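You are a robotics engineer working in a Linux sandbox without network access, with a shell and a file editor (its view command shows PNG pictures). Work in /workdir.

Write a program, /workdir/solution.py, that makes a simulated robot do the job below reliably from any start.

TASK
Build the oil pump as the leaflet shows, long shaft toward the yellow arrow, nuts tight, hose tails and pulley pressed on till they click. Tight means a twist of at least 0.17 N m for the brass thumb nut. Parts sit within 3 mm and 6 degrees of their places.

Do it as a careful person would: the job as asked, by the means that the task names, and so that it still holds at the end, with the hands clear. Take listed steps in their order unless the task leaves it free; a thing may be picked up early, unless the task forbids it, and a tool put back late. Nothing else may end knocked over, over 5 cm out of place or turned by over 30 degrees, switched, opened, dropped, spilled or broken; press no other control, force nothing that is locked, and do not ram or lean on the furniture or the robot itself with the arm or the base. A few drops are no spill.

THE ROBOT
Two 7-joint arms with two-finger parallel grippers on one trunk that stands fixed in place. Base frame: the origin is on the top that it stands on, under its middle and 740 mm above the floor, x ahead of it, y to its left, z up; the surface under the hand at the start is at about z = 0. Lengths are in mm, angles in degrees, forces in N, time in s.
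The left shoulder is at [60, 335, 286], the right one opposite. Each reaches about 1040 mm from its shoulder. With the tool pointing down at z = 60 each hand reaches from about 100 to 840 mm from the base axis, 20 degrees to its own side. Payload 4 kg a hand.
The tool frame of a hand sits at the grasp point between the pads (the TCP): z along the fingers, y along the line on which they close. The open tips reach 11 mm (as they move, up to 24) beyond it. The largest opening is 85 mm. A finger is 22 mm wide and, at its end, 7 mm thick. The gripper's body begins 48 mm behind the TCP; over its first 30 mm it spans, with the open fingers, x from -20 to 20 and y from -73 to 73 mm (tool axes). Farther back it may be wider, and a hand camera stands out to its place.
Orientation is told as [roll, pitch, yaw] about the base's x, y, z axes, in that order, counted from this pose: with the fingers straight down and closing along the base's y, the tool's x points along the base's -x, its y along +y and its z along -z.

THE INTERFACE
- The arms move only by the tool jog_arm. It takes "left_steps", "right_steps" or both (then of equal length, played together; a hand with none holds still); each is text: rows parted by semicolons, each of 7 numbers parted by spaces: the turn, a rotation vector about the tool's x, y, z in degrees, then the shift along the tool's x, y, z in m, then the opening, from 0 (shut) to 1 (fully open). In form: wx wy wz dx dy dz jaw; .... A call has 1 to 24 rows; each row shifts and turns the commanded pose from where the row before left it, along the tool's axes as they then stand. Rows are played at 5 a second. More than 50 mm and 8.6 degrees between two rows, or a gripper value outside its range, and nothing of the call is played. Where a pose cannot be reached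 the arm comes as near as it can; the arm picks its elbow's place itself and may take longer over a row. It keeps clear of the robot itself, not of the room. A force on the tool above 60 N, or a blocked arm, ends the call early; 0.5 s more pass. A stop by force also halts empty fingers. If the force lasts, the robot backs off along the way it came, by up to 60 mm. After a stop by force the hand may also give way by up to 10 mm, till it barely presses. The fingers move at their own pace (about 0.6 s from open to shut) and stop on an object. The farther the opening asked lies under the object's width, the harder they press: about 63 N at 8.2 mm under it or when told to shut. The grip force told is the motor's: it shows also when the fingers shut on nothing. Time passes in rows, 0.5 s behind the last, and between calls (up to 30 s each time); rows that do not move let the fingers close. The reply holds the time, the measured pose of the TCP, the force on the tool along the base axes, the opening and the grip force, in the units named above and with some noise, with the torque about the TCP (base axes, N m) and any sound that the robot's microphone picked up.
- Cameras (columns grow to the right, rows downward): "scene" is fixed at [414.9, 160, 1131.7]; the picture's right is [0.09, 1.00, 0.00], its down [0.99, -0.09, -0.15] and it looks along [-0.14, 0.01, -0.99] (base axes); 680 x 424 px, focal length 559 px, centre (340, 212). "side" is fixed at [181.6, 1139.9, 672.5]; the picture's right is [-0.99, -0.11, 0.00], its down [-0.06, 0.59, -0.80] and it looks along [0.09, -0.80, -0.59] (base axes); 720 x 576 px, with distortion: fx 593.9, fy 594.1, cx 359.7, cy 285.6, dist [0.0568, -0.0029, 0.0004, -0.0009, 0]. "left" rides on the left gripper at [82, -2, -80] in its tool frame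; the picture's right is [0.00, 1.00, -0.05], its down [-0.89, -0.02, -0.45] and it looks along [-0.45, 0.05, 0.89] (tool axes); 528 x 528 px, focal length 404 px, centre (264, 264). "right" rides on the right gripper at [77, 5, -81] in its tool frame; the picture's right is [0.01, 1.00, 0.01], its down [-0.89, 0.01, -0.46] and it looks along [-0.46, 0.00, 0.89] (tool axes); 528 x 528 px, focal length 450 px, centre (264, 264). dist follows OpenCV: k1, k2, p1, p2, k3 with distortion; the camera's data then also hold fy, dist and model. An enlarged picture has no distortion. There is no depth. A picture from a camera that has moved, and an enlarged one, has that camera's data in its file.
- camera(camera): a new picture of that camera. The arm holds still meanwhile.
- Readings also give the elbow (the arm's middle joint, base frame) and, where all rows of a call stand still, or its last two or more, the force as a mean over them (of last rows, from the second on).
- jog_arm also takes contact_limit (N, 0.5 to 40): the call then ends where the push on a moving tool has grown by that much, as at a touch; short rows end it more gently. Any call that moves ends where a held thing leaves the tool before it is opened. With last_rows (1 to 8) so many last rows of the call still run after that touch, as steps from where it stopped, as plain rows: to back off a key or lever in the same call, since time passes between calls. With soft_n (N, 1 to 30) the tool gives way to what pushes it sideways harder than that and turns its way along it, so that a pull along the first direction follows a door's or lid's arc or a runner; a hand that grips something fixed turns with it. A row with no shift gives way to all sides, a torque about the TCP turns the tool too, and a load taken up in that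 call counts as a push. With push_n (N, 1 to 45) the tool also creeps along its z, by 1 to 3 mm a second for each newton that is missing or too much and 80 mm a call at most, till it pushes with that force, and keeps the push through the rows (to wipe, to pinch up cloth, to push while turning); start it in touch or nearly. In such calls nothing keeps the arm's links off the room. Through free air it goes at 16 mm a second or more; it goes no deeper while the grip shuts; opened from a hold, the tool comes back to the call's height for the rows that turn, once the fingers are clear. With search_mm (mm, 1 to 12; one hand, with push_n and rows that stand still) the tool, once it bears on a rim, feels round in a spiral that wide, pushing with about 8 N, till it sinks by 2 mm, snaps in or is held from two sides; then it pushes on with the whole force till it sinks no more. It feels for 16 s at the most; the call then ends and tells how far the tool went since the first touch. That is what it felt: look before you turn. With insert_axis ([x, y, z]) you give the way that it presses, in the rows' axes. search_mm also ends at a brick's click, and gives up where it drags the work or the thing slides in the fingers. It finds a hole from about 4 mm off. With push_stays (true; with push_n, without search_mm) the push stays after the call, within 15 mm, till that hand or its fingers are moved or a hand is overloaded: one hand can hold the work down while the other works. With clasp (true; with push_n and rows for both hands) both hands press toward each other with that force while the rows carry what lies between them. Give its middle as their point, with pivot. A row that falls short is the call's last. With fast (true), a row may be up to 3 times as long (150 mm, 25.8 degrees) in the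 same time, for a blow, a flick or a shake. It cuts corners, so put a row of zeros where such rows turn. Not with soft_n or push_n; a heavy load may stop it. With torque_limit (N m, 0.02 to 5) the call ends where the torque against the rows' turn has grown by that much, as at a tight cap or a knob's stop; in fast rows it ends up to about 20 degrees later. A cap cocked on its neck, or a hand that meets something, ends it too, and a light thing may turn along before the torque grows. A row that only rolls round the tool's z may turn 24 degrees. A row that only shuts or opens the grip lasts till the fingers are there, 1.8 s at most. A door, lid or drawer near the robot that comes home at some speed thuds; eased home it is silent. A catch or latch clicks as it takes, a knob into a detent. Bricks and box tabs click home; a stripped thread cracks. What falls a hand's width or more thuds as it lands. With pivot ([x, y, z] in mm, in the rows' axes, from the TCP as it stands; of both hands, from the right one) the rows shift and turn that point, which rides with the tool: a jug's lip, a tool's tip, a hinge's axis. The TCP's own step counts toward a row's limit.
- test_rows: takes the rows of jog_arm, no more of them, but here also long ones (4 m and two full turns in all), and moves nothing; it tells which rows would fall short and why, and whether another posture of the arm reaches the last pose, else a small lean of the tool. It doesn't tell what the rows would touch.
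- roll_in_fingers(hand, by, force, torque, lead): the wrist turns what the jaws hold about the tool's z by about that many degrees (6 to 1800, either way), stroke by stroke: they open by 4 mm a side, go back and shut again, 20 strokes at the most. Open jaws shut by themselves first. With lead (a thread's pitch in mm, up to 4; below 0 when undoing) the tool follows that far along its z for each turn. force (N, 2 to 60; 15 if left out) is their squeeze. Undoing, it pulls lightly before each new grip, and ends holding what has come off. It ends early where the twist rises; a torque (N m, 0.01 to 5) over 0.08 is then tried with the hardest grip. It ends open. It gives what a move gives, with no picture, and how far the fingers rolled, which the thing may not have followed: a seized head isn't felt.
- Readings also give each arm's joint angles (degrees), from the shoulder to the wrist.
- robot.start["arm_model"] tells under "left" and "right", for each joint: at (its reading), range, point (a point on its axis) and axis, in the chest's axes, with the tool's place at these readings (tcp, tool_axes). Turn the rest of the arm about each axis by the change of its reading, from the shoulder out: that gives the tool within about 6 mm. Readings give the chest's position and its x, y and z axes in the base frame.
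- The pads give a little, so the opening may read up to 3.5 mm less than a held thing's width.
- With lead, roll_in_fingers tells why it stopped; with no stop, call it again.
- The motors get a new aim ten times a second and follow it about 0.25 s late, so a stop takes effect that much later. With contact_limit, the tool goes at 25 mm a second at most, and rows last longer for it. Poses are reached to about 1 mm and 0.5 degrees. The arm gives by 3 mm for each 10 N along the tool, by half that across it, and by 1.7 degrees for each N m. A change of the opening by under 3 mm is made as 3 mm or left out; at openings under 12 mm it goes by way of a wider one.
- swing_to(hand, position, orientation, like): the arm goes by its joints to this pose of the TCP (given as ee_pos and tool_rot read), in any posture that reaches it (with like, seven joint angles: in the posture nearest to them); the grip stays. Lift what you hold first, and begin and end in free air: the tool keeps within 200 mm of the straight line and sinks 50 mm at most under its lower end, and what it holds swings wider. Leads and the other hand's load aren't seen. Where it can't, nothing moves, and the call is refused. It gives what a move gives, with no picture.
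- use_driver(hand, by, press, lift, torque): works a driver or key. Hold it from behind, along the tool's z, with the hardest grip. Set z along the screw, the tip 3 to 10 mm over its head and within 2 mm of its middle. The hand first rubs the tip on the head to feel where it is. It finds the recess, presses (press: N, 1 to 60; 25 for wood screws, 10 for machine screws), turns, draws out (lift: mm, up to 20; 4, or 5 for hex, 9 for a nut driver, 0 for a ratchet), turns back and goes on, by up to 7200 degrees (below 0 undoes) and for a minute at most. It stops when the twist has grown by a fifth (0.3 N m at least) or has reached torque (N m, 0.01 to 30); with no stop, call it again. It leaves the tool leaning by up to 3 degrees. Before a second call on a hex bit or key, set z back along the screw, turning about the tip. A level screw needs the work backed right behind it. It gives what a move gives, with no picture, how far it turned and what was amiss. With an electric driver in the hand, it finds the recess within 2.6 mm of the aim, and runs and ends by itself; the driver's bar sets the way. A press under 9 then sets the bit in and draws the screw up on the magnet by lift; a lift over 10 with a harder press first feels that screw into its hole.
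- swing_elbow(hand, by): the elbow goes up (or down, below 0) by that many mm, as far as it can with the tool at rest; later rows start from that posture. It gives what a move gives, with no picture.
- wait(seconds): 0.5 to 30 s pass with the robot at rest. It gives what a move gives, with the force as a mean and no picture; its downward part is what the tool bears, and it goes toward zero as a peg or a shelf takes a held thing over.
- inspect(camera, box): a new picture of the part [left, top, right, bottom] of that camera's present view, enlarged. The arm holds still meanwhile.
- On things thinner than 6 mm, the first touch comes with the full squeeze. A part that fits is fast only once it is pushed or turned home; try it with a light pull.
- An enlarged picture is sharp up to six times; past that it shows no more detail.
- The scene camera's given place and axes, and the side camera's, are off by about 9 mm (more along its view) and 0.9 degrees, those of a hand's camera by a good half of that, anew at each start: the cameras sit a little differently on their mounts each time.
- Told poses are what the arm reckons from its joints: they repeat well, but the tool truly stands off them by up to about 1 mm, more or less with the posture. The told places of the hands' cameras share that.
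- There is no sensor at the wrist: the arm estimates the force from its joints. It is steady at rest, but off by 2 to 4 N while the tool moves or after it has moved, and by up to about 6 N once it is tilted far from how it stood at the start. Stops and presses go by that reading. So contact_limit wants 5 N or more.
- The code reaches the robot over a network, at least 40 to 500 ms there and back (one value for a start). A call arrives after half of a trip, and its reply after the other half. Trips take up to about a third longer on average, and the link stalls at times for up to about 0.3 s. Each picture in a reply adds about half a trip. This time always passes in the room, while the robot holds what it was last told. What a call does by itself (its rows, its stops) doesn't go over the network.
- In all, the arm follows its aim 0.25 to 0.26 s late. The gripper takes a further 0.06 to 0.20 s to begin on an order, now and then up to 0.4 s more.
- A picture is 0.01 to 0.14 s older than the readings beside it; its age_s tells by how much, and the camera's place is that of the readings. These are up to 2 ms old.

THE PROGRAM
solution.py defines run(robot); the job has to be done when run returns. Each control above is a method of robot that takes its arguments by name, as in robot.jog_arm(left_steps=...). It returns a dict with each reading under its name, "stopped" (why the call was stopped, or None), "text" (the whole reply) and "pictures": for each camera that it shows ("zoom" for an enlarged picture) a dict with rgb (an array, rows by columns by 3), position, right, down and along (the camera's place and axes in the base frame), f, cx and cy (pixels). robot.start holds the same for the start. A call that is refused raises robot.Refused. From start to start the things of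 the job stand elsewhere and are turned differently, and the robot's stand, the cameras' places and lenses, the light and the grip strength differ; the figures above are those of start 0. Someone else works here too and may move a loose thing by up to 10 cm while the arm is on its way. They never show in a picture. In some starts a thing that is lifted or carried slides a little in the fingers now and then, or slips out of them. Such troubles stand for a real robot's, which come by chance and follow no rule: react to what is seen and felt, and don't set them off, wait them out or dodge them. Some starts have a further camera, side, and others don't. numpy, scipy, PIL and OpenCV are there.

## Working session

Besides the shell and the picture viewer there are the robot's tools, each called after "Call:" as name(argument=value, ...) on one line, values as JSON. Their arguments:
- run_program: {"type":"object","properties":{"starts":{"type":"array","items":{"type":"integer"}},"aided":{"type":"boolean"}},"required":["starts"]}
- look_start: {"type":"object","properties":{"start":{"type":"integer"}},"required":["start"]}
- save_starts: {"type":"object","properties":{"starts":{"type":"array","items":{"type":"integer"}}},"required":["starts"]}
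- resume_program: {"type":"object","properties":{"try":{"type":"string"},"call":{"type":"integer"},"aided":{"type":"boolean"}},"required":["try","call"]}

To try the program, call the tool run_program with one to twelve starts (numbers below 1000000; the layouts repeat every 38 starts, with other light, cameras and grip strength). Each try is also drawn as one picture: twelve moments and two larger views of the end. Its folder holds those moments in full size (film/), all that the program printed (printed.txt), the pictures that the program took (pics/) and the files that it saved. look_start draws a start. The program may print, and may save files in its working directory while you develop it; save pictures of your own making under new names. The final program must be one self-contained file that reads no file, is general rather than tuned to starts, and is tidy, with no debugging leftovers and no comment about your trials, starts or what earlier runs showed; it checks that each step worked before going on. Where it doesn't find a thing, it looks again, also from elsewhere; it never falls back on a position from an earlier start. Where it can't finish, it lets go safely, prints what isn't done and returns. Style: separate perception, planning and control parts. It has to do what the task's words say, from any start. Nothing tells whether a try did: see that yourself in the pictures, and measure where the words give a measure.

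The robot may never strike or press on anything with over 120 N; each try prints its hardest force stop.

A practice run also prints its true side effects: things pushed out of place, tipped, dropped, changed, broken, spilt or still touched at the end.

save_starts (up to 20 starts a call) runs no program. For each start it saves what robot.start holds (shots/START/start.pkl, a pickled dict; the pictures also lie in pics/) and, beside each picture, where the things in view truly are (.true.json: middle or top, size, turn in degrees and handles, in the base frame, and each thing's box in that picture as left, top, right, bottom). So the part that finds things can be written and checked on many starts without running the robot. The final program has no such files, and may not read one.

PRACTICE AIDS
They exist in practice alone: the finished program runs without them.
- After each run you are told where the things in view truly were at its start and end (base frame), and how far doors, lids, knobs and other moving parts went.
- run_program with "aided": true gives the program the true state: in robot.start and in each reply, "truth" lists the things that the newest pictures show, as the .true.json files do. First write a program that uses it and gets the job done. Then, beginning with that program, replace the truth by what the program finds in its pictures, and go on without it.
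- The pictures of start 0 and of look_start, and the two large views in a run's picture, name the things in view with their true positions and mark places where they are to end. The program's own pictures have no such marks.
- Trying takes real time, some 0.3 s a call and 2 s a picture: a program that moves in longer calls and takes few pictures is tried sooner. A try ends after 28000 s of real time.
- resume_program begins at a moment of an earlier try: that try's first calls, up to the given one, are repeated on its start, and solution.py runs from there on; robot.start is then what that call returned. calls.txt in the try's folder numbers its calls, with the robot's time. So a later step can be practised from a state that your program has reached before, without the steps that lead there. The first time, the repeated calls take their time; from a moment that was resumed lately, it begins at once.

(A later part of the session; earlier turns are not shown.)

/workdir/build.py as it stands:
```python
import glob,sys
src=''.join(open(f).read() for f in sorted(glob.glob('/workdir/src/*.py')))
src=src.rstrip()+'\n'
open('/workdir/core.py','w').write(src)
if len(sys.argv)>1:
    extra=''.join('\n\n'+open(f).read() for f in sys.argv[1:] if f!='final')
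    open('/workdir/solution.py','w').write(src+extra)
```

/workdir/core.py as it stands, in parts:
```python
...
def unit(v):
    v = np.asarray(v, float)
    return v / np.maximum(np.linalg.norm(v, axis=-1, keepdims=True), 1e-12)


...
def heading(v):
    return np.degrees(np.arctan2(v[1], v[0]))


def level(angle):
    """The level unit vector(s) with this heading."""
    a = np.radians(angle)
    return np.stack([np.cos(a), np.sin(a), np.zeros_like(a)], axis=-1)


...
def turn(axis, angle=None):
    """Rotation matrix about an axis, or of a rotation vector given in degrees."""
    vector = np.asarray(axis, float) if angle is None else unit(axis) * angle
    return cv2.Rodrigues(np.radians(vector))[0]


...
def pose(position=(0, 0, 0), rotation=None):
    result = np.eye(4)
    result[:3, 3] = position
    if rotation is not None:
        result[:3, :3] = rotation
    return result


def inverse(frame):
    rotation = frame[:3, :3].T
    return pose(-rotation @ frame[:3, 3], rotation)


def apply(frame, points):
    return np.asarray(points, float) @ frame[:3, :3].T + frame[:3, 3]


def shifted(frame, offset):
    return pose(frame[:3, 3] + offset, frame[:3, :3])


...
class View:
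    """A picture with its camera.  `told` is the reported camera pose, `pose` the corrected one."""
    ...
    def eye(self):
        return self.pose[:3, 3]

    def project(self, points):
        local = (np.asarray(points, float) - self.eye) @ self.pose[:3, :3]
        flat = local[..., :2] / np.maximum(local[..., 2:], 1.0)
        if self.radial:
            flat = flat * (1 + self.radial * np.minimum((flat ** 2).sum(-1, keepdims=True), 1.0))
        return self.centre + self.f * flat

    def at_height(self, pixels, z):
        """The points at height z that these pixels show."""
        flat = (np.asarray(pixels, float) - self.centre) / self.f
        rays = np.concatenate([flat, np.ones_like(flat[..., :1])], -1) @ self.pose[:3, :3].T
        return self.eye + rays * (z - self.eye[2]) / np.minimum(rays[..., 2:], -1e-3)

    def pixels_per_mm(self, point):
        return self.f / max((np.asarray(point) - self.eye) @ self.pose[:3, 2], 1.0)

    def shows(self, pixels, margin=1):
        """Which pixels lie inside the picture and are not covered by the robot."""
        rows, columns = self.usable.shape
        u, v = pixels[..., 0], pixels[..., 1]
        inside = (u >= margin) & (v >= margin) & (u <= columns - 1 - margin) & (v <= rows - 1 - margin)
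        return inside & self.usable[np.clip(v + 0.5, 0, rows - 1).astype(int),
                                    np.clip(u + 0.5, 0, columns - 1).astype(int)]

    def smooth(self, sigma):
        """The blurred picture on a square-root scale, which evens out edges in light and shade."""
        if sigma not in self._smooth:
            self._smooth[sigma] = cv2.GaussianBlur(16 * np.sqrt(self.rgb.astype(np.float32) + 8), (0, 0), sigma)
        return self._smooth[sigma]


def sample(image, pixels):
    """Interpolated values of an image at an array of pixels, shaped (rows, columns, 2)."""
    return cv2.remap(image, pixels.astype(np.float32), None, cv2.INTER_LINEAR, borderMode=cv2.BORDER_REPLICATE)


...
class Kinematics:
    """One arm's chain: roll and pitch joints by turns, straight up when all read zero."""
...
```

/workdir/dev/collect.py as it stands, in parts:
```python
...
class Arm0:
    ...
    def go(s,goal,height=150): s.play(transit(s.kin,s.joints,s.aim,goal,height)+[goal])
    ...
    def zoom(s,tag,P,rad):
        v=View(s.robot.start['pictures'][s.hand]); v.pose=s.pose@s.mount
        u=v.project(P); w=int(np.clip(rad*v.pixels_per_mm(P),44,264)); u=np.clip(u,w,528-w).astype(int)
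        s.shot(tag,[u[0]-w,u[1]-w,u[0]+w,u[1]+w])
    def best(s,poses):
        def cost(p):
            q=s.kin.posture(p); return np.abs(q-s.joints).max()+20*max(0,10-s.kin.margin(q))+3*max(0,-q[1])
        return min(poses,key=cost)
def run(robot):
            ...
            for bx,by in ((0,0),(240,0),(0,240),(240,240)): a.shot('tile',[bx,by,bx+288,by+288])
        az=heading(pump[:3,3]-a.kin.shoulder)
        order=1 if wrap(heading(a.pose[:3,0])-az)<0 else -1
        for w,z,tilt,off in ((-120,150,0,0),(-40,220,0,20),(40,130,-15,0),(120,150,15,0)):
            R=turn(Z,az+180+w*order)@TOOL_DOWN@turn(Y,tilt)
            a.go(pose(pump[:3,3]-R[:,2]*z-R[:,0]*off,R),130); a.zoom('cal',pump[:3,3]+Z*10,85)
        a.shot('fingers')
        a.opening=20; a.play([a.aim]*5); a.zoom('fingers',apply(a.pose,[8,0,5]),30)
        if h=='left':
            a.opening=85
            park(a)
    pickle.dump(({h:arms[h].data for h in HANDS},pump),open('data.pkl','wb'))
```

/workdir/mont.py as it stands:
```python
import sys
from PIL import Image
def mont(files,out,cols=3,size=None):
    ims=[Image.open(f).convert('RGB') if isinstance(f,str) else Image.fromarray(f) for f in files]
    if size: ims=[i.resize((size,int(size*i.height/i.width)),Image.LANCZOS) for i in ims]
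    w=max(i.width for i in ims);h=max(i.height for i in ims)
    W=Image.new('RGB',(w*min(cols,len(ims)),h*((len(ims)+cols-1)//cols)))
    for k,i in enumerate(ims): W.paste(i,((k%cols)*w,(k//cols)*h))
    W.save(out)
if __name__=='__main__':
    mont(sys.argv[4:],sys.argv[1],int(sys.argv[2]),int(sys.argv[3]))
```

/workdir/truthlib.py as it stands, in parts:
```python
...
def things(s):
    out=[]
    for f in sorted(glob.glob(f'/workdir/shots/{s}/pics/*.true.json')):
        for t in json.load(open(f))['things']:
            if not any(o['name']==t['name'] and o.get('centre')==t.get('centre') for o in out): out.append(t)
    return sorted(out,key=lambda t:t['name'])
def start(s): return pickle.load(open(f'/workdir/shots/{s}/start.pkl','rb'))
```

```bash
cd /workdir; ls runs; cat runs/*_start34/log.txt | cut -c1-200; tail -qn1 runs/*_start{3,24}/log.txt
```

```text
003_start0
004_start0
005_start0
006_start24
006_start3
006_start34
1 0.8387163281440735 525.0 -15.0 180.0
3 right 12 3.9 [ 324.4 -380.9  406.3] [0.81 0.2 ] [-51.8  -6.8 -34.2  93.2  -3.9  92.2 117.6] [-0.2, 0.8, -0.1] None
5 left 9 6.5 [191.  -33.6 402.7] [0.43 0.14] [ 32.2  18.2 -34.3  73.9  -9.5  97.1  99.2] [0.6, -1.5, -0.2] None
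10 left 11 11.9 [532.4   6.7 404.8] [0.73 0.3 ] [ 20.6  31.3 -11.4  49.5  -9.3  90.7  60.4] [0.7, -2.6, -1.4] None
15 left 10 17.0 [525.3 -15.2 180.3] [0.47 0.23] [ 27.   44.2 -19.5  66.6  14.2  71.5 110.8] [0.1, -2.4, -1.1] None
18 left 12 20.8 [520.3   4.7 250.2] [0.32 0.26] [34.8 37.3 -0.4 63.9  0.1 78.7 41.3] [-0.2, -2.8, -1.7] None
21 left 12 24.6 [558.4 -12.7 155.7] [0.37 0.19] [ 34.   58.8  12.4  40.6 -17.8  94.6 -29.1] [1.3, -1.7, 0.5] None
24 left 12 28.3 [519.9 -53.7 175.4] [0.84 0.4 ] [  58.7   56.3   37.9   48.3  -17.5   89.7 -115.6] [0.3, -2.0, -1.2] None
26 left 5 31.5 [520.6 -53.8 175. ] [0.26 0.24] [  58.7   56.1   37.9   48.8  -17.5   89.1 -115.5] [-1.3, -0.7, -0.7] None
31 left 16 37.0 [329.3 329.8 406.3] [0.79 0.28] [ 17.6  -6.8  15.   94.4   2.   92.1 -62.9] [0.2, -0.7, -0.5] None
33 right 12 40.4 [ 692.9 -142.2  401.7] [0.45 0.08] [-26.4  34.4 -45.4  72.6 -18.7  48.   95.3] [2.5, -1.8, 1.5] None
38 right 7 44.9 [510.  -64.6 395.2] [0.63 0.25] [-11.3  17.4 -36.5  81.9 -15.7  63.3  52.6] [3.3, -0.5, 0.8] None
43 right 13 50.7 [524.  -14.8 180.1] [1.02 0.11] [ 15.3  45.5 -37.9  71.3  27.5  72.1 101. ] [-0.4, 0.1, 0.8] None
46 right 12 54.4 [518.9 -34.3 250.8] [1.02 0.2 ] [ 22.   36.5 -20.2  67.7  12.   77.9  33. ] [-1.4, 0.5, 0.1] None
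49 right 12 58.2 [558.1 -18.1 156.2] [0.81 0.23] [ 26.3  55.6  -3.4  47.3  -5.8  89.7 -33.8] [-1.8, 2.2, 1.5] None
52 right 12 61.8 [521.7  24.2 175.3] [0.81 0.23] [  52.5   51.3   22.8   54.6   -5.2   84.7 -121.5] [-0.4, -1.5, -0.3] None
55 right 5 65.4 [521.7  24.2 175.1] [0.73 0.23] [  52.5   51.3   22.8   54.6   -5.2   84.7 -121.5] [-0.3, -1.5, -0.3] None
46 right 5 50.0 [296.5 139.  174.6] [0.78 0.26] [100.7  57.9  72.4  72.2 -39.1  86.8 -96.4] [-0.1, -0.3, 0.8] None
49 right 5 53.9 [259.7  98.3 175.7] [0.89 0.25] [  85.    36.8   21.8   83.5   -0.8   70.7 -125.1] [0.4, 1.0, -0.5] None
```

```bash
cd /workdir; python3 - <<'E'
import pickle,glob
from mont import mont
ims=[]
D,p=pickle.load(open('runs/006_start3/data.pkl','rb'))
ims+=[d[1]['rgb'] for h in D for d in D[h] if d[0]=='survey'][:3]
ims+=[d[1]['rgb'] for d in D['left'] if d[0] in('cal','fingers')]
mont(ims,'v/a.png',3)
E
```

```text
(no output)
```

View /workdir/v/a.png

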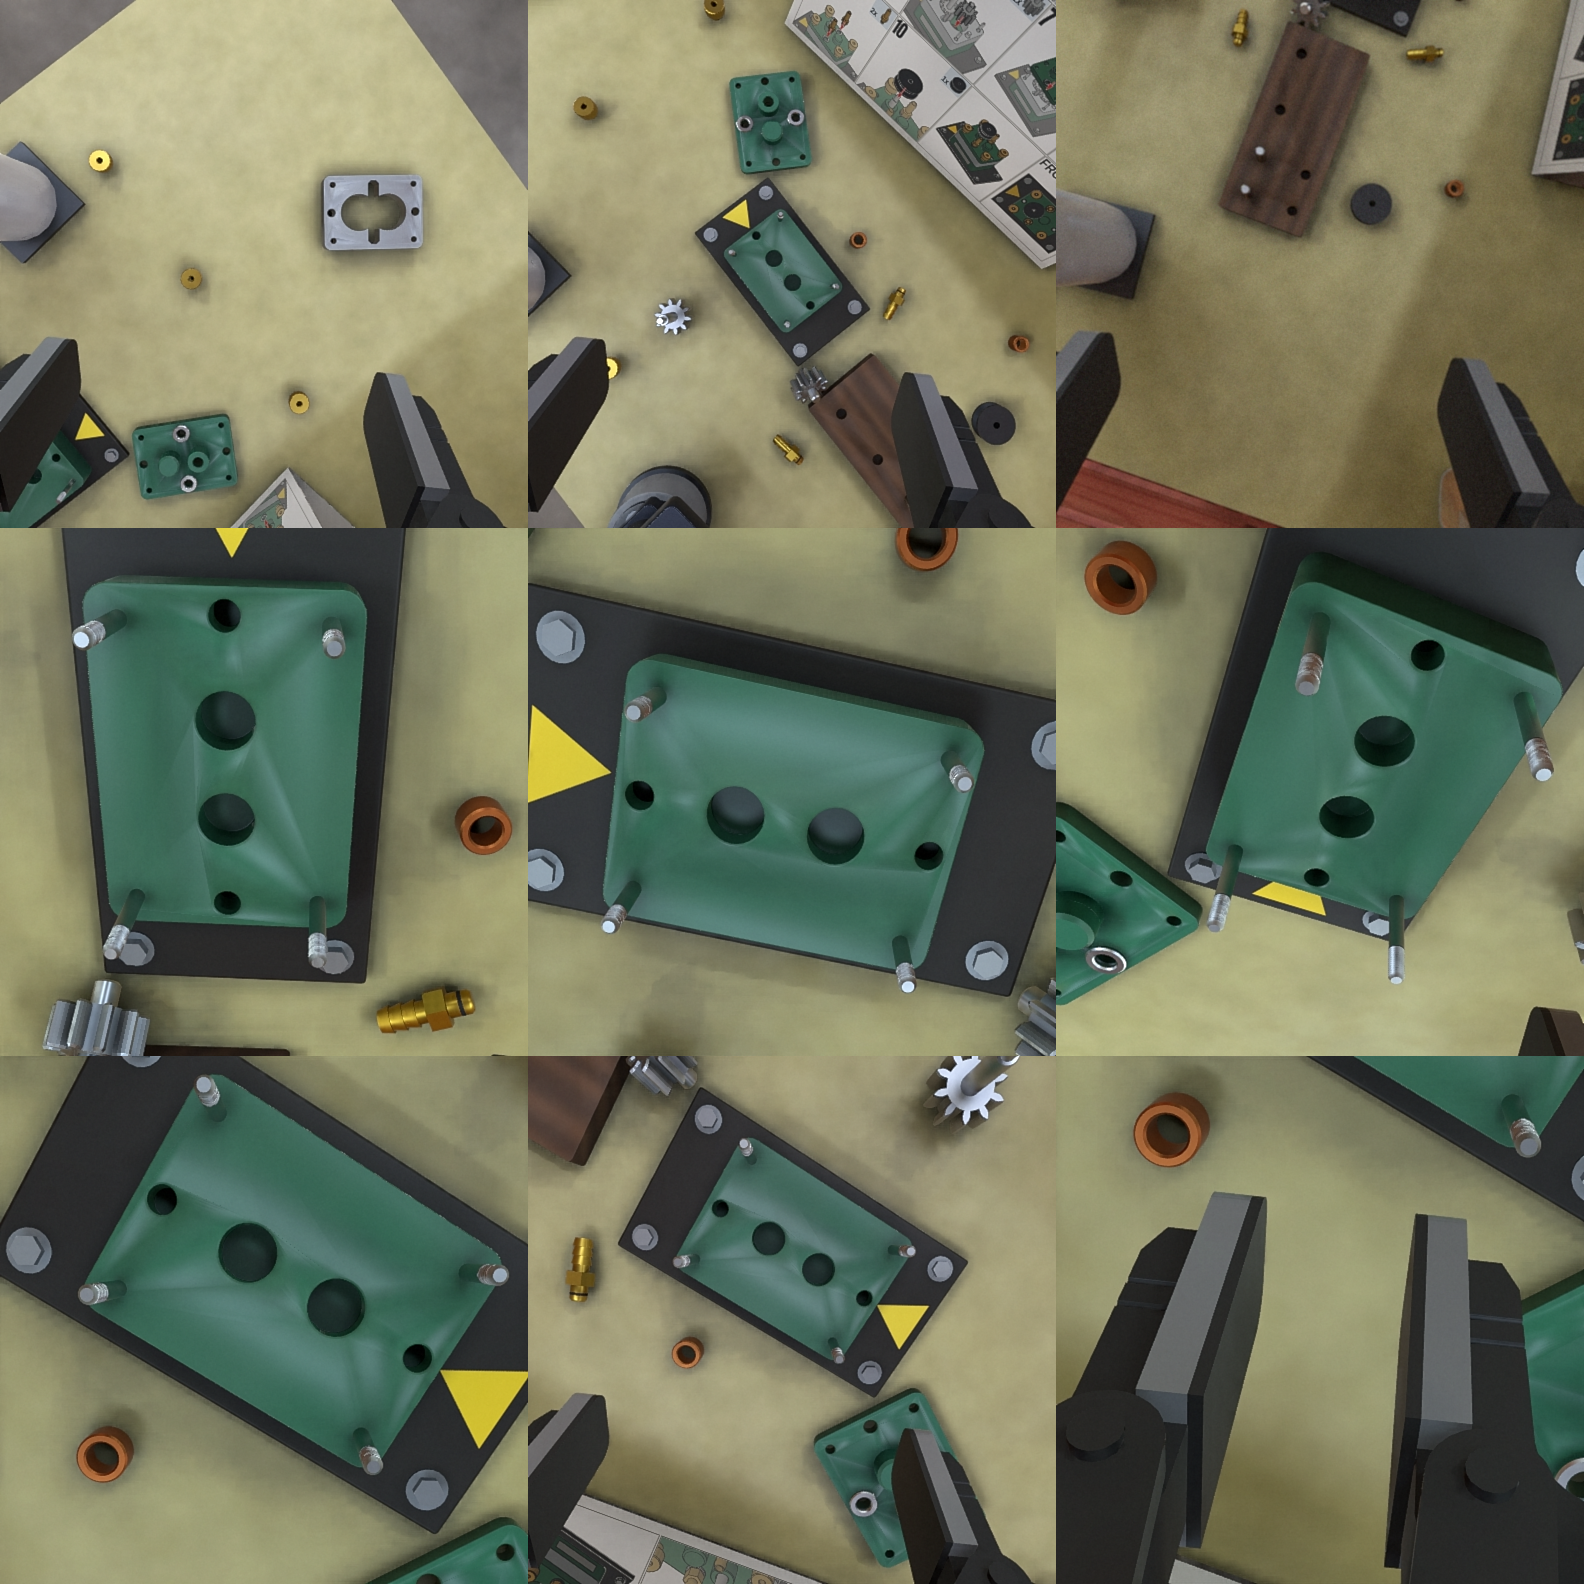

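```bash
cd /workdir
python3 - <<'E'
s=open('/workdir/dev/collect.py').read()
s=s.replace("""        if h=='left':
            a.opening=85
""","""        a.opening=85
        L={'left':[('cover',[427,705,12],90),('case',[236,511,9],150),('nut',[393,534,10],0),('lg',[203,253,41],-130),('base',[335,268,40],-70)],
           'right':[('sg',[460,197,22],70),('bush',[463,261,6],50),('pulley',[392,90,7],70),('dowel',[209,-64,25],120),('tail',[361,-103,8],86)]}[h]
        for nm,P,az in L:
            for el in (28,65):
                d=level(az)*np.cos(np.radians(el))-Z*np.sin(np.radians(el)); eye=P-d*(240 if el<40 else 230)
                r=unit(np.cross(Z,d)); g=pose(eye,np.column_stack([r,np.cross(d,r),d]))@inverse(a.mount)
                gs=[pose(eye,np.column_stack([r,np.cross(d,r),d])@turn(Z,w))@inverse(a.mount) for w in range(-60,61,20)]
                a.go(a.best(gs),170); a.zoom(nm,P,{'cover':80,'case':80,'base':90,'lg':50}.get(nm,30))
        if h=='left':
""")
open('/workdir/dev/collect2.py','w').write(s)
E
python3 build.py dev/collect2.py
```

```text
(no output)
```

Call:
run_program(starts=[0], aided=true)

```text
start 0: the program ran to its end; ended at 134 s after 91 calls; force stops 0; side effects: none; picture: runs/007_start0/film.png
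truly, at the start (base frame, mm): gear case middle [236.0, 511.0, 9.0], turned 77.0 degrees; pump cover middle [427.0, 705.0, 12.0], turned 178.0 degrees; long shaft gear middle [203.0, 253.0, 41.0], turned -104.0 degrees; short shaft gear middle [460.0, 197.0, 22.0], turned 170.0 degrees; bronze bush middle [463.0, 261.0, 6.0], turned 67.0 degrees; dowel pin middle [183.0, -30.0, 25.0], turned -155.0 degrees; bronze bush middle [241.0, -139.0, 6.0], turned 43.0 degrees; dowel pin middle [209.0, -64.0, 25.0], turned 145.0 degrees; hose tail middle [361.0, -103.0, 8.0], turned 176.0 degrees; hose tail middle [418.0, 295.0, 8.0], turned 66.0 degrees; brass thumb nut middle [393.0, 534.0, 10.0], turned 127.0 degrees; brass thumb nut middle [275.0, 712.0, 10.0], turned -44.0 degrees; brass thumb nut middle [345.0, 394.0, 10.0], turned -16.0 degrees; brass thumb nut middle [357.0, 457.0, 10.0], turned -18.0 degrees; belt pulley middle [392.0, 90.0, 7.0], turned -16.0 degrees; oil pump leaflet middle [621.0, 132.0, 129.0], turned -102.0 degrees
truly, at the end (base frame, mm): gear case middle [236.0, 511.0, 9.0], turned 77.0 degrees; pump cover middle [427.0, 705.0, 12.0], turned 178.0 degrees; long shaft gear middle [203.0, 253.0, 41.0], turned -104.0 degrees; short shaft gear middle [460.0, 197.0, 22.0], turned 170.0 degrees; bronze bush middle [463.0, 261.0, 6.0], turned 67.0 degrees; dowel pin middle [183.0, -30.0, 25.0], turned -155.0 degrees; bronze bush middle [241.0, -139.0, 6.0], turned 43.0 degrees; dowel pin middle [209.0, -64.0, 25.0], turned 145.0 degrees; hose tail middle [361.0, -103.0, 8.0], turned 176.0 degrees; hose tail middle [418.0, 295.0, 8.0], turned 66.0 degrees; brass thumb nut middle [393.0, 534.0, 10.0], turned 127.0 degrees; brass thumb nut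 middle [275.0, 712.0, 10.0], turned -44.0 degrees; brass thumb nut middle [345.0, 394.0, 10.0], turned -16.0 degrees; brass thumb nut middle [357.0, 457.0, 10.0], turned -18.0 degrees; belt pulley middle [392.0, 90.0, 7.0], turned -16.0 degrees; parts block middle [174.0, 18.0, 8.0], turned -52.0 degrees
```

```bash
cd /workdir; cut -c1-150 runs/007*/log.txt | grep -v '^[a-z]' | awk '{print $2,$3,$4,$0}' | grep -o '\] \[.*' | cut -c1-80 | tr '\n' ' ' | cut -c1-3000;  python3 - <<'E'
import pickle,glob
from mont import mont
from core import *
D,p=pickle.load(open('runs/007_start0/data.pkl','rb'))
P={'cover':[427,705,0],'case':[236,511,0],'nut':[393,534,0],'lg':[203,253,0],'base':[335,268,0],'sg':[460,197,0],'bush':[463,261,0],'pulley':[392,90,0],'dowel':[209,-64,0],'tail':[361,-103,0]}
ims=[]
for n in ['nut','lg','sg','pulley','dowel','tail','cover','base','bush']:
    ims.append([d[1]['rgb'] for h in D for d in D[h] if d[0]==n][0][::-1,::-1])
mont(ims,'v/a.png',3)
E
```

```text
] [0.66 0.2 ] [ 30.6  -6.6   9.2  94.4   1.   91.9 118.5] [0.3, 1.0, 0.0] None ] [0.06 0.24] [ -5.5  15.3  31.6  79.3  16.   92.  -99.7] [2.8, 0.9, 2.5] None ] [0.24 0.28] [  43.9    0.4   -5.7   96.9   22.7   98.6 -125.7] [3.1, 1.8, 1.3] ] [0.32 0.33] [  22.3    7.1   10.3  126.    -1.7   47.2 -117.9] [1.9, 0.8, 2.1] ] [0.59 0.11] [ 2.070e+01 -1.500e+00  4.800e+00  1.194e+02  1.000e-01  6.210e+01 ] [0.2, 1.5, 0.6] None ] [0.5  0.25] [ 21.6  21.9  -3.4 113.1   9.7  58.9  22.2] [-0.2, 1.3, 2.9] None ] [0.86 0.25] [-22.5  19.6 -24.3 114.4  -3.6  57.9 134.4] [0.5, 0.4, 1.7] None ] [0.82 0.25] [-22.4  19.6 -24.3 114.4  -3.6  57.9 134.3] [0.4, 0.5, 1.8] None ] [0.66 0.1 ] [ -6.9  51.8  -0.2  91.8  48.9  68.9 111.9] [-0.1, 2.1, 0.9] None ] [0.66 0.28] [-51.6  36.8  -9.1  87.5   2.9  55.2 132.9] [0.4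, 0.4, 1.9] None ] [1.08 0.17] [-15.7  54.4   0.5  86.   12.9  87.4  87. ] [1.4, -0.3, 1.7] None ] [0.73 0.27] [-44.9  22.7  -1.4 117.8  -1.6  54.  111. ] [0.8, -0.1, 2.7] None ] [0.45 0.18] [-54.5  44.   42.7 130.3 -67.6  77.5 -58.9] [1.0, -0.9, 1.7] None ] [0.56 0.17] [  10.6   25.8   49.6  119.5  -20.6   42.3 -111.3] [1.5, 1.1, 0.4] ] [0.46 0.25] [  5.1  49.5  21.5 100.4 -17.7  89.7 -69.1] [2.9, 0.2, 3.8] None ] [1.42 0.07] [  41.4   12.9   22.1  127.6   -3.8   60.4 -103.1] [2.5, 2.5, 1.4] ] [0.85 0.26] [-19.5  39.7  33.3 118.1 -41.3  79.7 -58.2] [1.5, -0.2, 3.1] None ] [1.26 0.3 ] [  36.6   10.    31.3  126.6   -6.8   48.6 -111.1] [3.7, 1.5, 1.7] ] [0.63 0.22] [ 43.4 -16.6  55.1  95.3  13.6  94.4 -68.7] [1.3, -0.4, 1.6] None ] [0.62 0.24] [ 24.4   5.9  15.8  89.7 -23.2  96.9 126.2] [1.2, 1.6, -0.1] None ] [0.45 0.13] [ 55.8  35.2   8.9  47.4 -30.5  90.2  84.8] [-0.7, 1.6, 0.2] None ] [0.3  0.15] [ 68.   54.7   9.2  42.7  -7.7  83.1 123.6] [-0.3, 2.1, 2.1] None ] [0.39 0.1 ] [ 71.   51.3  23.8  38.5 -18.4  92.7  48.7] [-1.3, 2.0, 1.1] None ] [58.  41.4] [ 62.9  70.4  24.1   2.1 -28.5 113.3   2.2] [0.9, 1.0, 0.8] None ] [5.54 2.87] [  74.5   74.1   71.8    1.1  -58.6  113.3 -121.2] [-0.3, 1.4, 3.1 ] [0.41 0.22] [  74.6   74.    71.8    1.4  -58.6  113.2 -121. ] [-0.7, 1.5, 2.0 ] [1.02 0.41] [  53.3   60.6   52.3  103.6  -99.5   90.8 -113.7] [0.4, 3.7, 3.7] ] [1.35 0.57] [ 97.9  60.7  72.3  80.6 -46.6  57.3 -85. ] [0.1, 2.0, 1.1] None ] [0.93 0.54] [  79.6   55.6   56.5  114.1 -115.6   62.3 -116.7] [0.0, 1.5, 2.3] ] [1.49 0.7 ] [ 68.6  69.6  74.2  62.5 -89.5  94.4 164.6] [-1.5, 2.5, 2.0] None ] [2.04 0.64] [ 72.1  59.7  78.5 130.6 -96.4  91.7 -69. ] [2.7, 2.1, 2.6] None ] [2.26 0.56] [  92.    41.    48.3   98.1  -20.5   46.  -114.5] [0.2, 1.0, 0.6] ] [2.85 0.62] [ 33.6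  43.4  35.4 114.9 -45.1  79.7 -58.8] [-0.3, 3.6, 2.9] None ] [1.13 0.11] [  89.8   15.2   38.7  125.9  -11.1   44.1 -104.3] [-0.1, 1.9, 1.6 ] [1.01 0.36] [ 19.2  40.   42.  125.3 -62.   70.5 -41.1] [0.0, 2.0, 2.8] None ] [1.44 0.15] [ 77.8  22.5  48.4 124.9 -19.3  34.7 -93.7] [-0.7, 2.3, 1.6] None 
```

View /workdir/v/a.png

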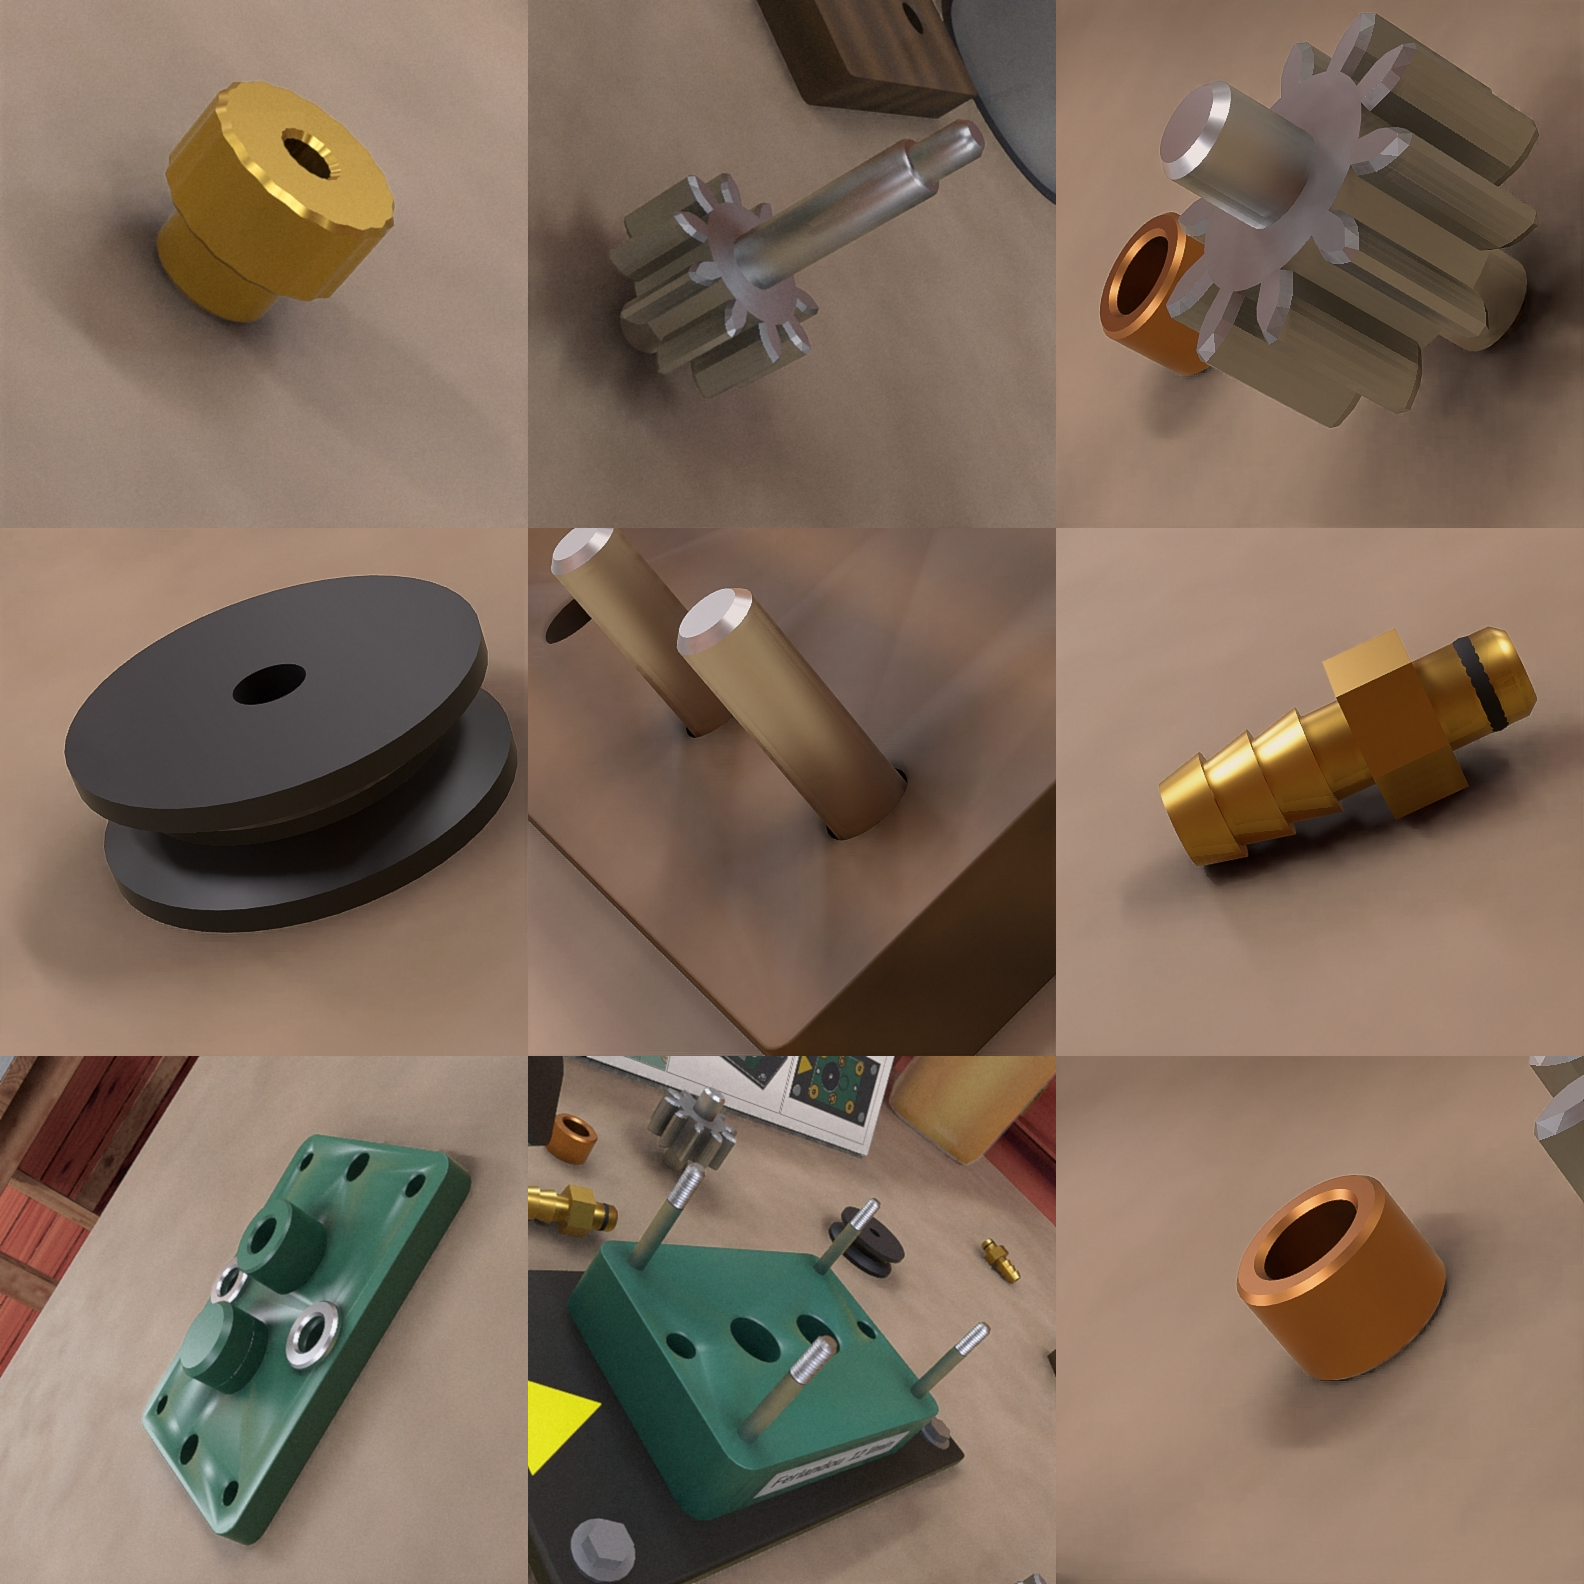

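```bash
cd /workdir; cat > src/10_shape.py <<'E'
# ======================================================================================
# Models: convex solids and the edges that a camera sees on them
# ======================================================================================

def circle(radius, z, at=(0, 0), count=None):
    count = count or int(np.clip(4 * radius, 16, 48))
    return level(np.arange(count) * 360 / count) * radius + (*at, z)


def rectangle(half_x, half_y, z, rounding=0.0):
    """Corners of a level rectangle, anticlockwise."""
    arc = np.linspace(0, 90, 5) if rounding else np.zeros(1)
    return np.vstack([level(90 * k + arc) * rounding + (sx * (half_x - rounding), sy * (half_y - rounding), z)
                      for k, (sx, sy) in enumerate(((1, 1), (-1, 1), (-1, -1), (1, -1)))])


class Shape:
    """A rigid thing in its own frame, at nominal size."""

    def __init__(self, spacing=1.5):
        self.spacing = spacing
        self.edges = np.zeros((0, 6))     # point and tangent
        self.cones = np.zeros((0, 5))     # axis x and y, height, radius, slope: round faces, for their outlines
        self.planes = np.zeros((0, 4))    # outward normal and offset, solid by solid
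        self.firsts = []                  # each solid's first plane
        self.skin = np.zeros((0, 3))      # points on the solids' rims

    def ring(self, radius, z, at=(0, 0), keep=None):
        points = circle(radius, z, at)
        rows = np.hstack([points, unit(np.cross(Z, points - (*at, z)))])
        self.edges = np.vstack([self.edges, rows if keep is None else rows[keep(points)]])

    def line(self, *corners):
        for a, b in itertools.pairwise(np.array(corners, float)):
            count = max(1, round(np.linalg.norm(b - a) / self.spacing))
            points = a + np.outer((np.arange(count) + 0.5) / count, b - a)
            self.edges = np.vstack([self.edges, np.hstack([points, np.tile(unit(b - a), (count, 1))])])

    def loop(self, corners):
        self.line(*corners, corners[0])

    def solid(self, lower, upper):
        """A convex solid between two level, anticlockwise polygons with parallel sides."""
        normals = unit(np.cross(np.roll(lower, -1, 0) - lower, upper - lower))
        sides = np.column_stack([normals, (normals * lower).sum(1)])
        self.firsts.append(len(self.planes))
        self.planes = np.vstack([self.planes, sides, (0, 0, -1, -lower[0, 2]), (0, 0, 1, upper[0, 2])])
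        self.skin = np.vstack([self.skin, lower, upper])

    def prism(self, corners, top):
        self.solid(corners, corners * (1, 1, 0) + Z * top)

    def revolve(self, profile, at=(0, 0), rings=True):
        """A turned body, from (radius, height) pairs in rising order."""
        for radius, z in profile if rings else ():
            self.ring(radius, z, at)
        for (r0, z0), (r1, z1) in itertools.pairwise(profile):
            if z1 > z0:
                self.solid(circle(r0, z0, at, 16), circle(r1, z1, at, 16))
                count = max(1, round((z1 - z0) / self.spacing))
                rows = [(*at, z0 + t * (z1 - z0), r0 + t * (r1 - r0), (r1 - r0) / (z1 - z0))
                        for t in (np.arange(count) + 0.5) / count]
                self.cones = np.vstack([self.cones, rows])

    def outline(self, eye):
        """Rows of point and tangent: the edges and the round faces' outlines that show from the eye."""
        rows = [self.edges]
        centre, radius, slope = self.cones[:, :3], self.cones[:, 3], self.cones[:, 4]
        sight = eye - centre
        cosine = (radius + slope * sight[:, 2]) / np.maximum(np.hypot(sight[:, 0], sight[:, 1]), 1e-6)
        for side in (-1, 1):
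            outward = level(heading(sight.T) + side * np.degrees(np.arccos(np.clip(cosine, -1, 1))))
            grazing = np.hstack([centre + outward * radius[:, None], unit(Z + outward * slope[:, None])])
            rows.append(grazing[abs(cosine) < 0.95])
        rows = np.vstack(rows)
        return rows[~self.hides(rows[:, :3], eye)]

    def hides(self, points, eye, grow=-0.08):
        """Which points have one of the solids, grown by so much, between them and the eye."""
        normals = self.planes[:, :3].T.astype(np.float32)
        room = (self.planes[:, 3] + grow).astype(np.float32) - points.astype(np.float32) @ normals
        speed = (eye - points).astype(np.float32) @ normals + np.float32(1e-9)
        crossing = room / speed
        enter = np.maximum.reduceat(np.where(speed < 0, crossing, 0), self.firsts, axis=1)
        leave = np.minimum.reduceat(np.where(speed > 0, crossing, 1), self.firsts, axis=1)
        return (enter < leave).any(1)

    def distance(self, points):
        """A lower bound of each point's distance from the solids; negative inside."""
        beyond = points @ self.planes[:, :3].T - self.planes[:, 3]
        return np.maximum.reduceat(beyond, self.firsts, axis=1).min(1)

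    @property
    def middle(self):
        return (self.skin.min(0) + self.skin.max(0)) / 2

    @property
    def reach(self):
        return np.linalg.norm(self.skin - self.middle, axis=1).max()


@dataclass(eq=False)
class Body:
    """A shape somewhere in the world."""
    kind: str
    pose: np.ndarray
    scale: float = 1.0
    score: float = 0.0
    shape: Shape = None

    def __post_init__(self):
        self.shape = self.shape or SHAPES[self.kind]

    def at(self, new_pose):
        return Body(self.kind, new_pose, self.scale, self.score, self.shape)

    def world(self, points):
        return apply(self.pose, np.asarray(points, float) * self.scale)

    def local(self, points):
        return (np.asarray(points, float) - self.pose[:3, 3]) @ self.pose[:3, :3] / self.scale

    @property
    def middle(self):
        return self.world(self.shape.middle)

    @property
    def axis(self):
        return self.pose[:3, 2]

    @property
    def reach(self):
        return self.shape.reach * self.scale

    @property
    def skin(self):
        return self.world(self.shape.skin)

    def distance(self, points):
        return self.shape.distance(self.local(points)) * self.scale

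    def hides(self, points, eye, grow=-0.08):
        return self.shape.hides(self.local(points), self.local(eye), grow)


E
cat > src/25_fit.py <<'E'
def visible_edges(body, view, others=()):
    """The body's edge samples, in its own frame, that this view should show."""
    rows = body.shape.outline(body.local(view.eye))
    points = body.world(rows[:, :3])
    across = np.linalg.norm(np.cross(rows[:, 3:] @ body.pose[:3, :3].T, unit(points - view.eye)), axis=1)
    seen = view.shows(view.project(points), 2) & (across > 0.3)
    sight = unit(body.middle - view.eye)
    for other in others:
        offset = other.middle - view.eye
        if seen.any() and np.linalg.norm(np.cross(offset, sight)) < other.reach + body.reach:
            seen[seen] = ~other.hides(points[seen], view.eye)
    return rows[seen]


def edge_pixels(body, view, rows):
    """Pixels and unit normals of edge samples."""
    pixels = view.project(body.world(rows[:, :3]))
    along = unit(view.project(body.world(rows[:, :3] + 0.2 * rows[:, 3:])) - pixels)
    return pixels, along[:, ::-1] * (1, -1)


def edges_across(view, pixels, normals, reach):
    """Offsets and strengths of the four clearest picture edges on each normal, within `reach` pixels."""
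    step = 1.0 if reach < 16 else 2.0
    count = int(reach / step) + 2
    offsets = np.arange(-count, count + 1) * step
    lines = pixels[:, None] + offsets[:, None] * normals[:, None]
    sideways = 1.5 * step * normals[:, None, ::-1] * (1, -1)
    image = view.smooth(0.8 * step)
    left, middle, right = (sample(image, lines + k * sideways) for k in (-1, 0, 1))
    profile = (left + middle + right) / 3
    slope = np.linalg.norm(profile[:, 2:] - profile[:, :-2], axis=-1) / 2
    before, here, after = slope[:, :-2], slope[:, 1:-1], slope[:, 2:]
    askew = np.linalg.norm(right - left, axis=-1)[:, 2:-2] / 3
    strength = np.where((here >= before) & (here > after), np.maximum(here - 1.2 * askew, 0), 0)
    place = offsets[2:-2] + step * 0.5 * (after - before) / np.maximum(2 * here - before - after, 1e-6)
    order = np.argsort(-strength, axis=1)[:, :4]
    strength = np.take_along_axis(strength, order, 1)
    return np.where(strength > 0, np.take_along_axis(place, order, 1), 1e3), strength


def clarity(strength):
    """How much an edge of this strength counts, from 0 to 1."""
    return strength ** 2 / (strength ** 2 + 3.5 ** 2)


def edge_support(body, view, others=(), tolerance=0.3):
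    """The share of the body's expected edges that the picture has, and how many were expected."""
    rows = visible_edges(body, view, others)
    if len(rows) < 6:
        return 0.0, len(rows)
    slack = max(1.0, tolerance * view.pixels_per_mm(body.middle))
    offsets, strength = edges_across(view, *edge_pixels(body, view, rows), 2 * slack)
    return float((clarity(strength) * np.exp(-0.5 * (offsets / slack) ** 4)).max(1).mean()), len(rows)


def fit_edges(arrange, spread, reaches, others=(), begin=None):
    """Finds the parameters at which model edges lie on picture edges.

    `arrange(parameters)` gives (body, view) pairs, `spread` is each parameter's expected
    size, and `reaches` are the search distances in mm of the successive rounds.
    """
    spread = np.asarray(spread, float)
    values = np.zeros(len(spread)) if begin is None else np.array(begin, float)
    for reach in reaches:
        matches = []
        for body, view in arrange(values):
            rows = visible_edges(body, view, others)
            if len(rows) < 6:
                matches.append(None)
                continue
            pixels, normals = edge_pixels(body, view, rows)
            density = view.pixels_per_mm(body.middle)
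            span = max(2.0, reach * density)
            offsets, strength = edges_across(view, pixels, normals, span)
            merit = clarity(strength) * np.sqrt(strength / (strength[:, :1] + 1e-6))
            matches.append((rows[:, :3], pixels, normals / span, offsets / span, merit))
        found = [m for m in matches if m]
        if not found:
            break

        def travel(trial):
            return np.concatenate([((view.project(body.world(m[0])) - m[1]) * m[2]).sum(1)
                                   for (body, view), m in zip(arrange(trial), matches) if m])

        jacobian = np.column_stack([travel(values + step) / 0.01 for step in np.diag(0.01 * spread)])
        offsets, merit = (np.vstack([m[k] for m in found]) for k in (3, 4))
        change = np.zeros(len(spread))
        for width in (0.7, 0.55, 0.45, 0.35, 0.3, 0.25):
            weights = merit / (1 + ((offsets - (jacobian @ change)[:, None]) / width) ** 2) ** 2
            pick = weights.argmax(1)[:, None]
            weight = np.take_along_axis(weights, pick, 1)[:, 0] / (2 * width) ** 2
            target = np.take_along_axis(offsets, pick, 1)[:, 0]
            change = np.linalg.solve(jacobian.T * weight @ jacobian + np.eye(len(spread)),
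                                     jacobian.T @ (weight * target) - values / spread)
        values = values + change * spread
    return values


class EdgeField:
    """Edge strength by direction in a window of a view, for sliding outlines over it."""
    DIRECTIONS = 8

    def __init__(self, view, point, radius, density):
        self.view = view
        native = view.pixels_per_mm(point)
        self.zoom = min(1.5, density / native)
        self.density = native * self.zoom
        half = int(radius * self.density) + 4
        self.origin = view.project(point) - half / self.zoom
        window = np.stack(np.meshgrid(*[np.arange(2 * half + 1)] * 2), -1) / self.zoom + self.origin
        image = sample(view.smooth(max(0.6, round(0.6 / self.zoom, 1))), window)
        gx, gy = (cv2.Sobel(image, cv2.CV_32F, *order, scale=1 / 8) for order in ((1, 0), (0, 1)))
        xx, yy, xy = (gx * gx).sum(-1), (gy * gy).sum(-1), (gx * gy).sum(-1)
        strength = np.sqrt(np.hypot(xx - yy, 2 * xy))
        crisp = clarity(1.3 * np.maximum(strength - 0.8 * cv2.GaussianBlur(strength, (0, 0), 2.0), 0))
        crisp *= view.shows(window)
        doubled = np.arctan2(2 * xy, xx - yy)
        layers = []
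        for k in range(self.DIRECTIONS):
            aligned = crisp * np.maximum(np.cos(doubled - 2 * np.pi * k / self.DIRECTIONS), 0) ** 2
            layers.append(cv2.GaussianBlur(aligned.astype(np.float32), (0, 0), 0.6))
        self.layers = np.array(layers)

    def slide(self, body, distance, others=(), most=140):
        """The body moved, at its height, to where its outline suits the picture best."""
        rows = visible_edges(body, self.view, others)
        if len(rows) < 10:
            return Body(body.kind, body.pose, body.scale, 0.0, body.shape)
        pixels, normals = edge_pixels(body, self.view, rows[::1 + len(rows) // most])
        cells = np.rint((pixels - self.origin) * self.zoom).astype(int)
        bins = np.rint(np.arctan2(normals[:, 1], normals[:, 0]) / np.pi * self.DIRECTIONS).astype(int)
        span, size = int(distance * self.density) + 1, self.layers.shape[1]
        total = np.zeros((2 * span + 1, 2 * span + 1), np.float32)
        for (u, v), k in zip(cells.tolist(), (bins % self.DIRECTIONS).tolist()):
            if span <= u < size - span and span <= v < size - span:
                total += self.layers[k, v - span:v + span + 1, u - span:u + span + 1]
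        shift = (np.array(cv2.minMaxLoc(total)[3]) - span) / self.zoom
        anchor = body.world(rows[:, :3].mean(0))
        moved = self.view.at_height(self.view.project(anchor) + shift, anchor[2])
        return Body(body.kind, shifted(body.pose, moved - anchor), body.scale, total.max() / len(cells), body.shape)


E
cat > src/15_parts.py <<'E'
SHAPES={}
E
python3 build.py; python3 - <<'E'
import pickle,glob
from mont import mont
from core import *
D,p=pickle.load(open('runs/007_start0/data.pkl','rb'))
def rect(v,c,yaw,z,hx,hy,k,step):
    U,V=np.meshgrid(np.arange(-hx,hx,1/k),np.arange(hy,-hy,-1/k))
    P=apply(pose([*c,z],turn(Z,yaw)),np.stack([U,V,0*U],-1)*.952)
    im=sample(v.rgb,v.project(P))
    for a in range(-hx//step*step+step,hx,step):
        for b in range(-hy//step*step+step,hy,step): cv2.circle(im,(int((a+hx)*k),int((hy-b)*k)),2 if a*b==0 else 1,(255,0,0),-1)
    return im
g=lambda n,i:View([d[1] for h in D for d in D[h] if d[0]==n][i])
mont([rect(g('cover',1),(427,705),178,11,70,55,5,10),rect(g('case',1),(236,511),77,19,70,55,5,10),rect(View(D['right'][5][1]),(335,268),82,5,140,110,2.5,20),rect(g('cal',1),(335,268),82,33,70,55,5,10)],'v/a.png',2)
E
```

```text
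(no output)
```

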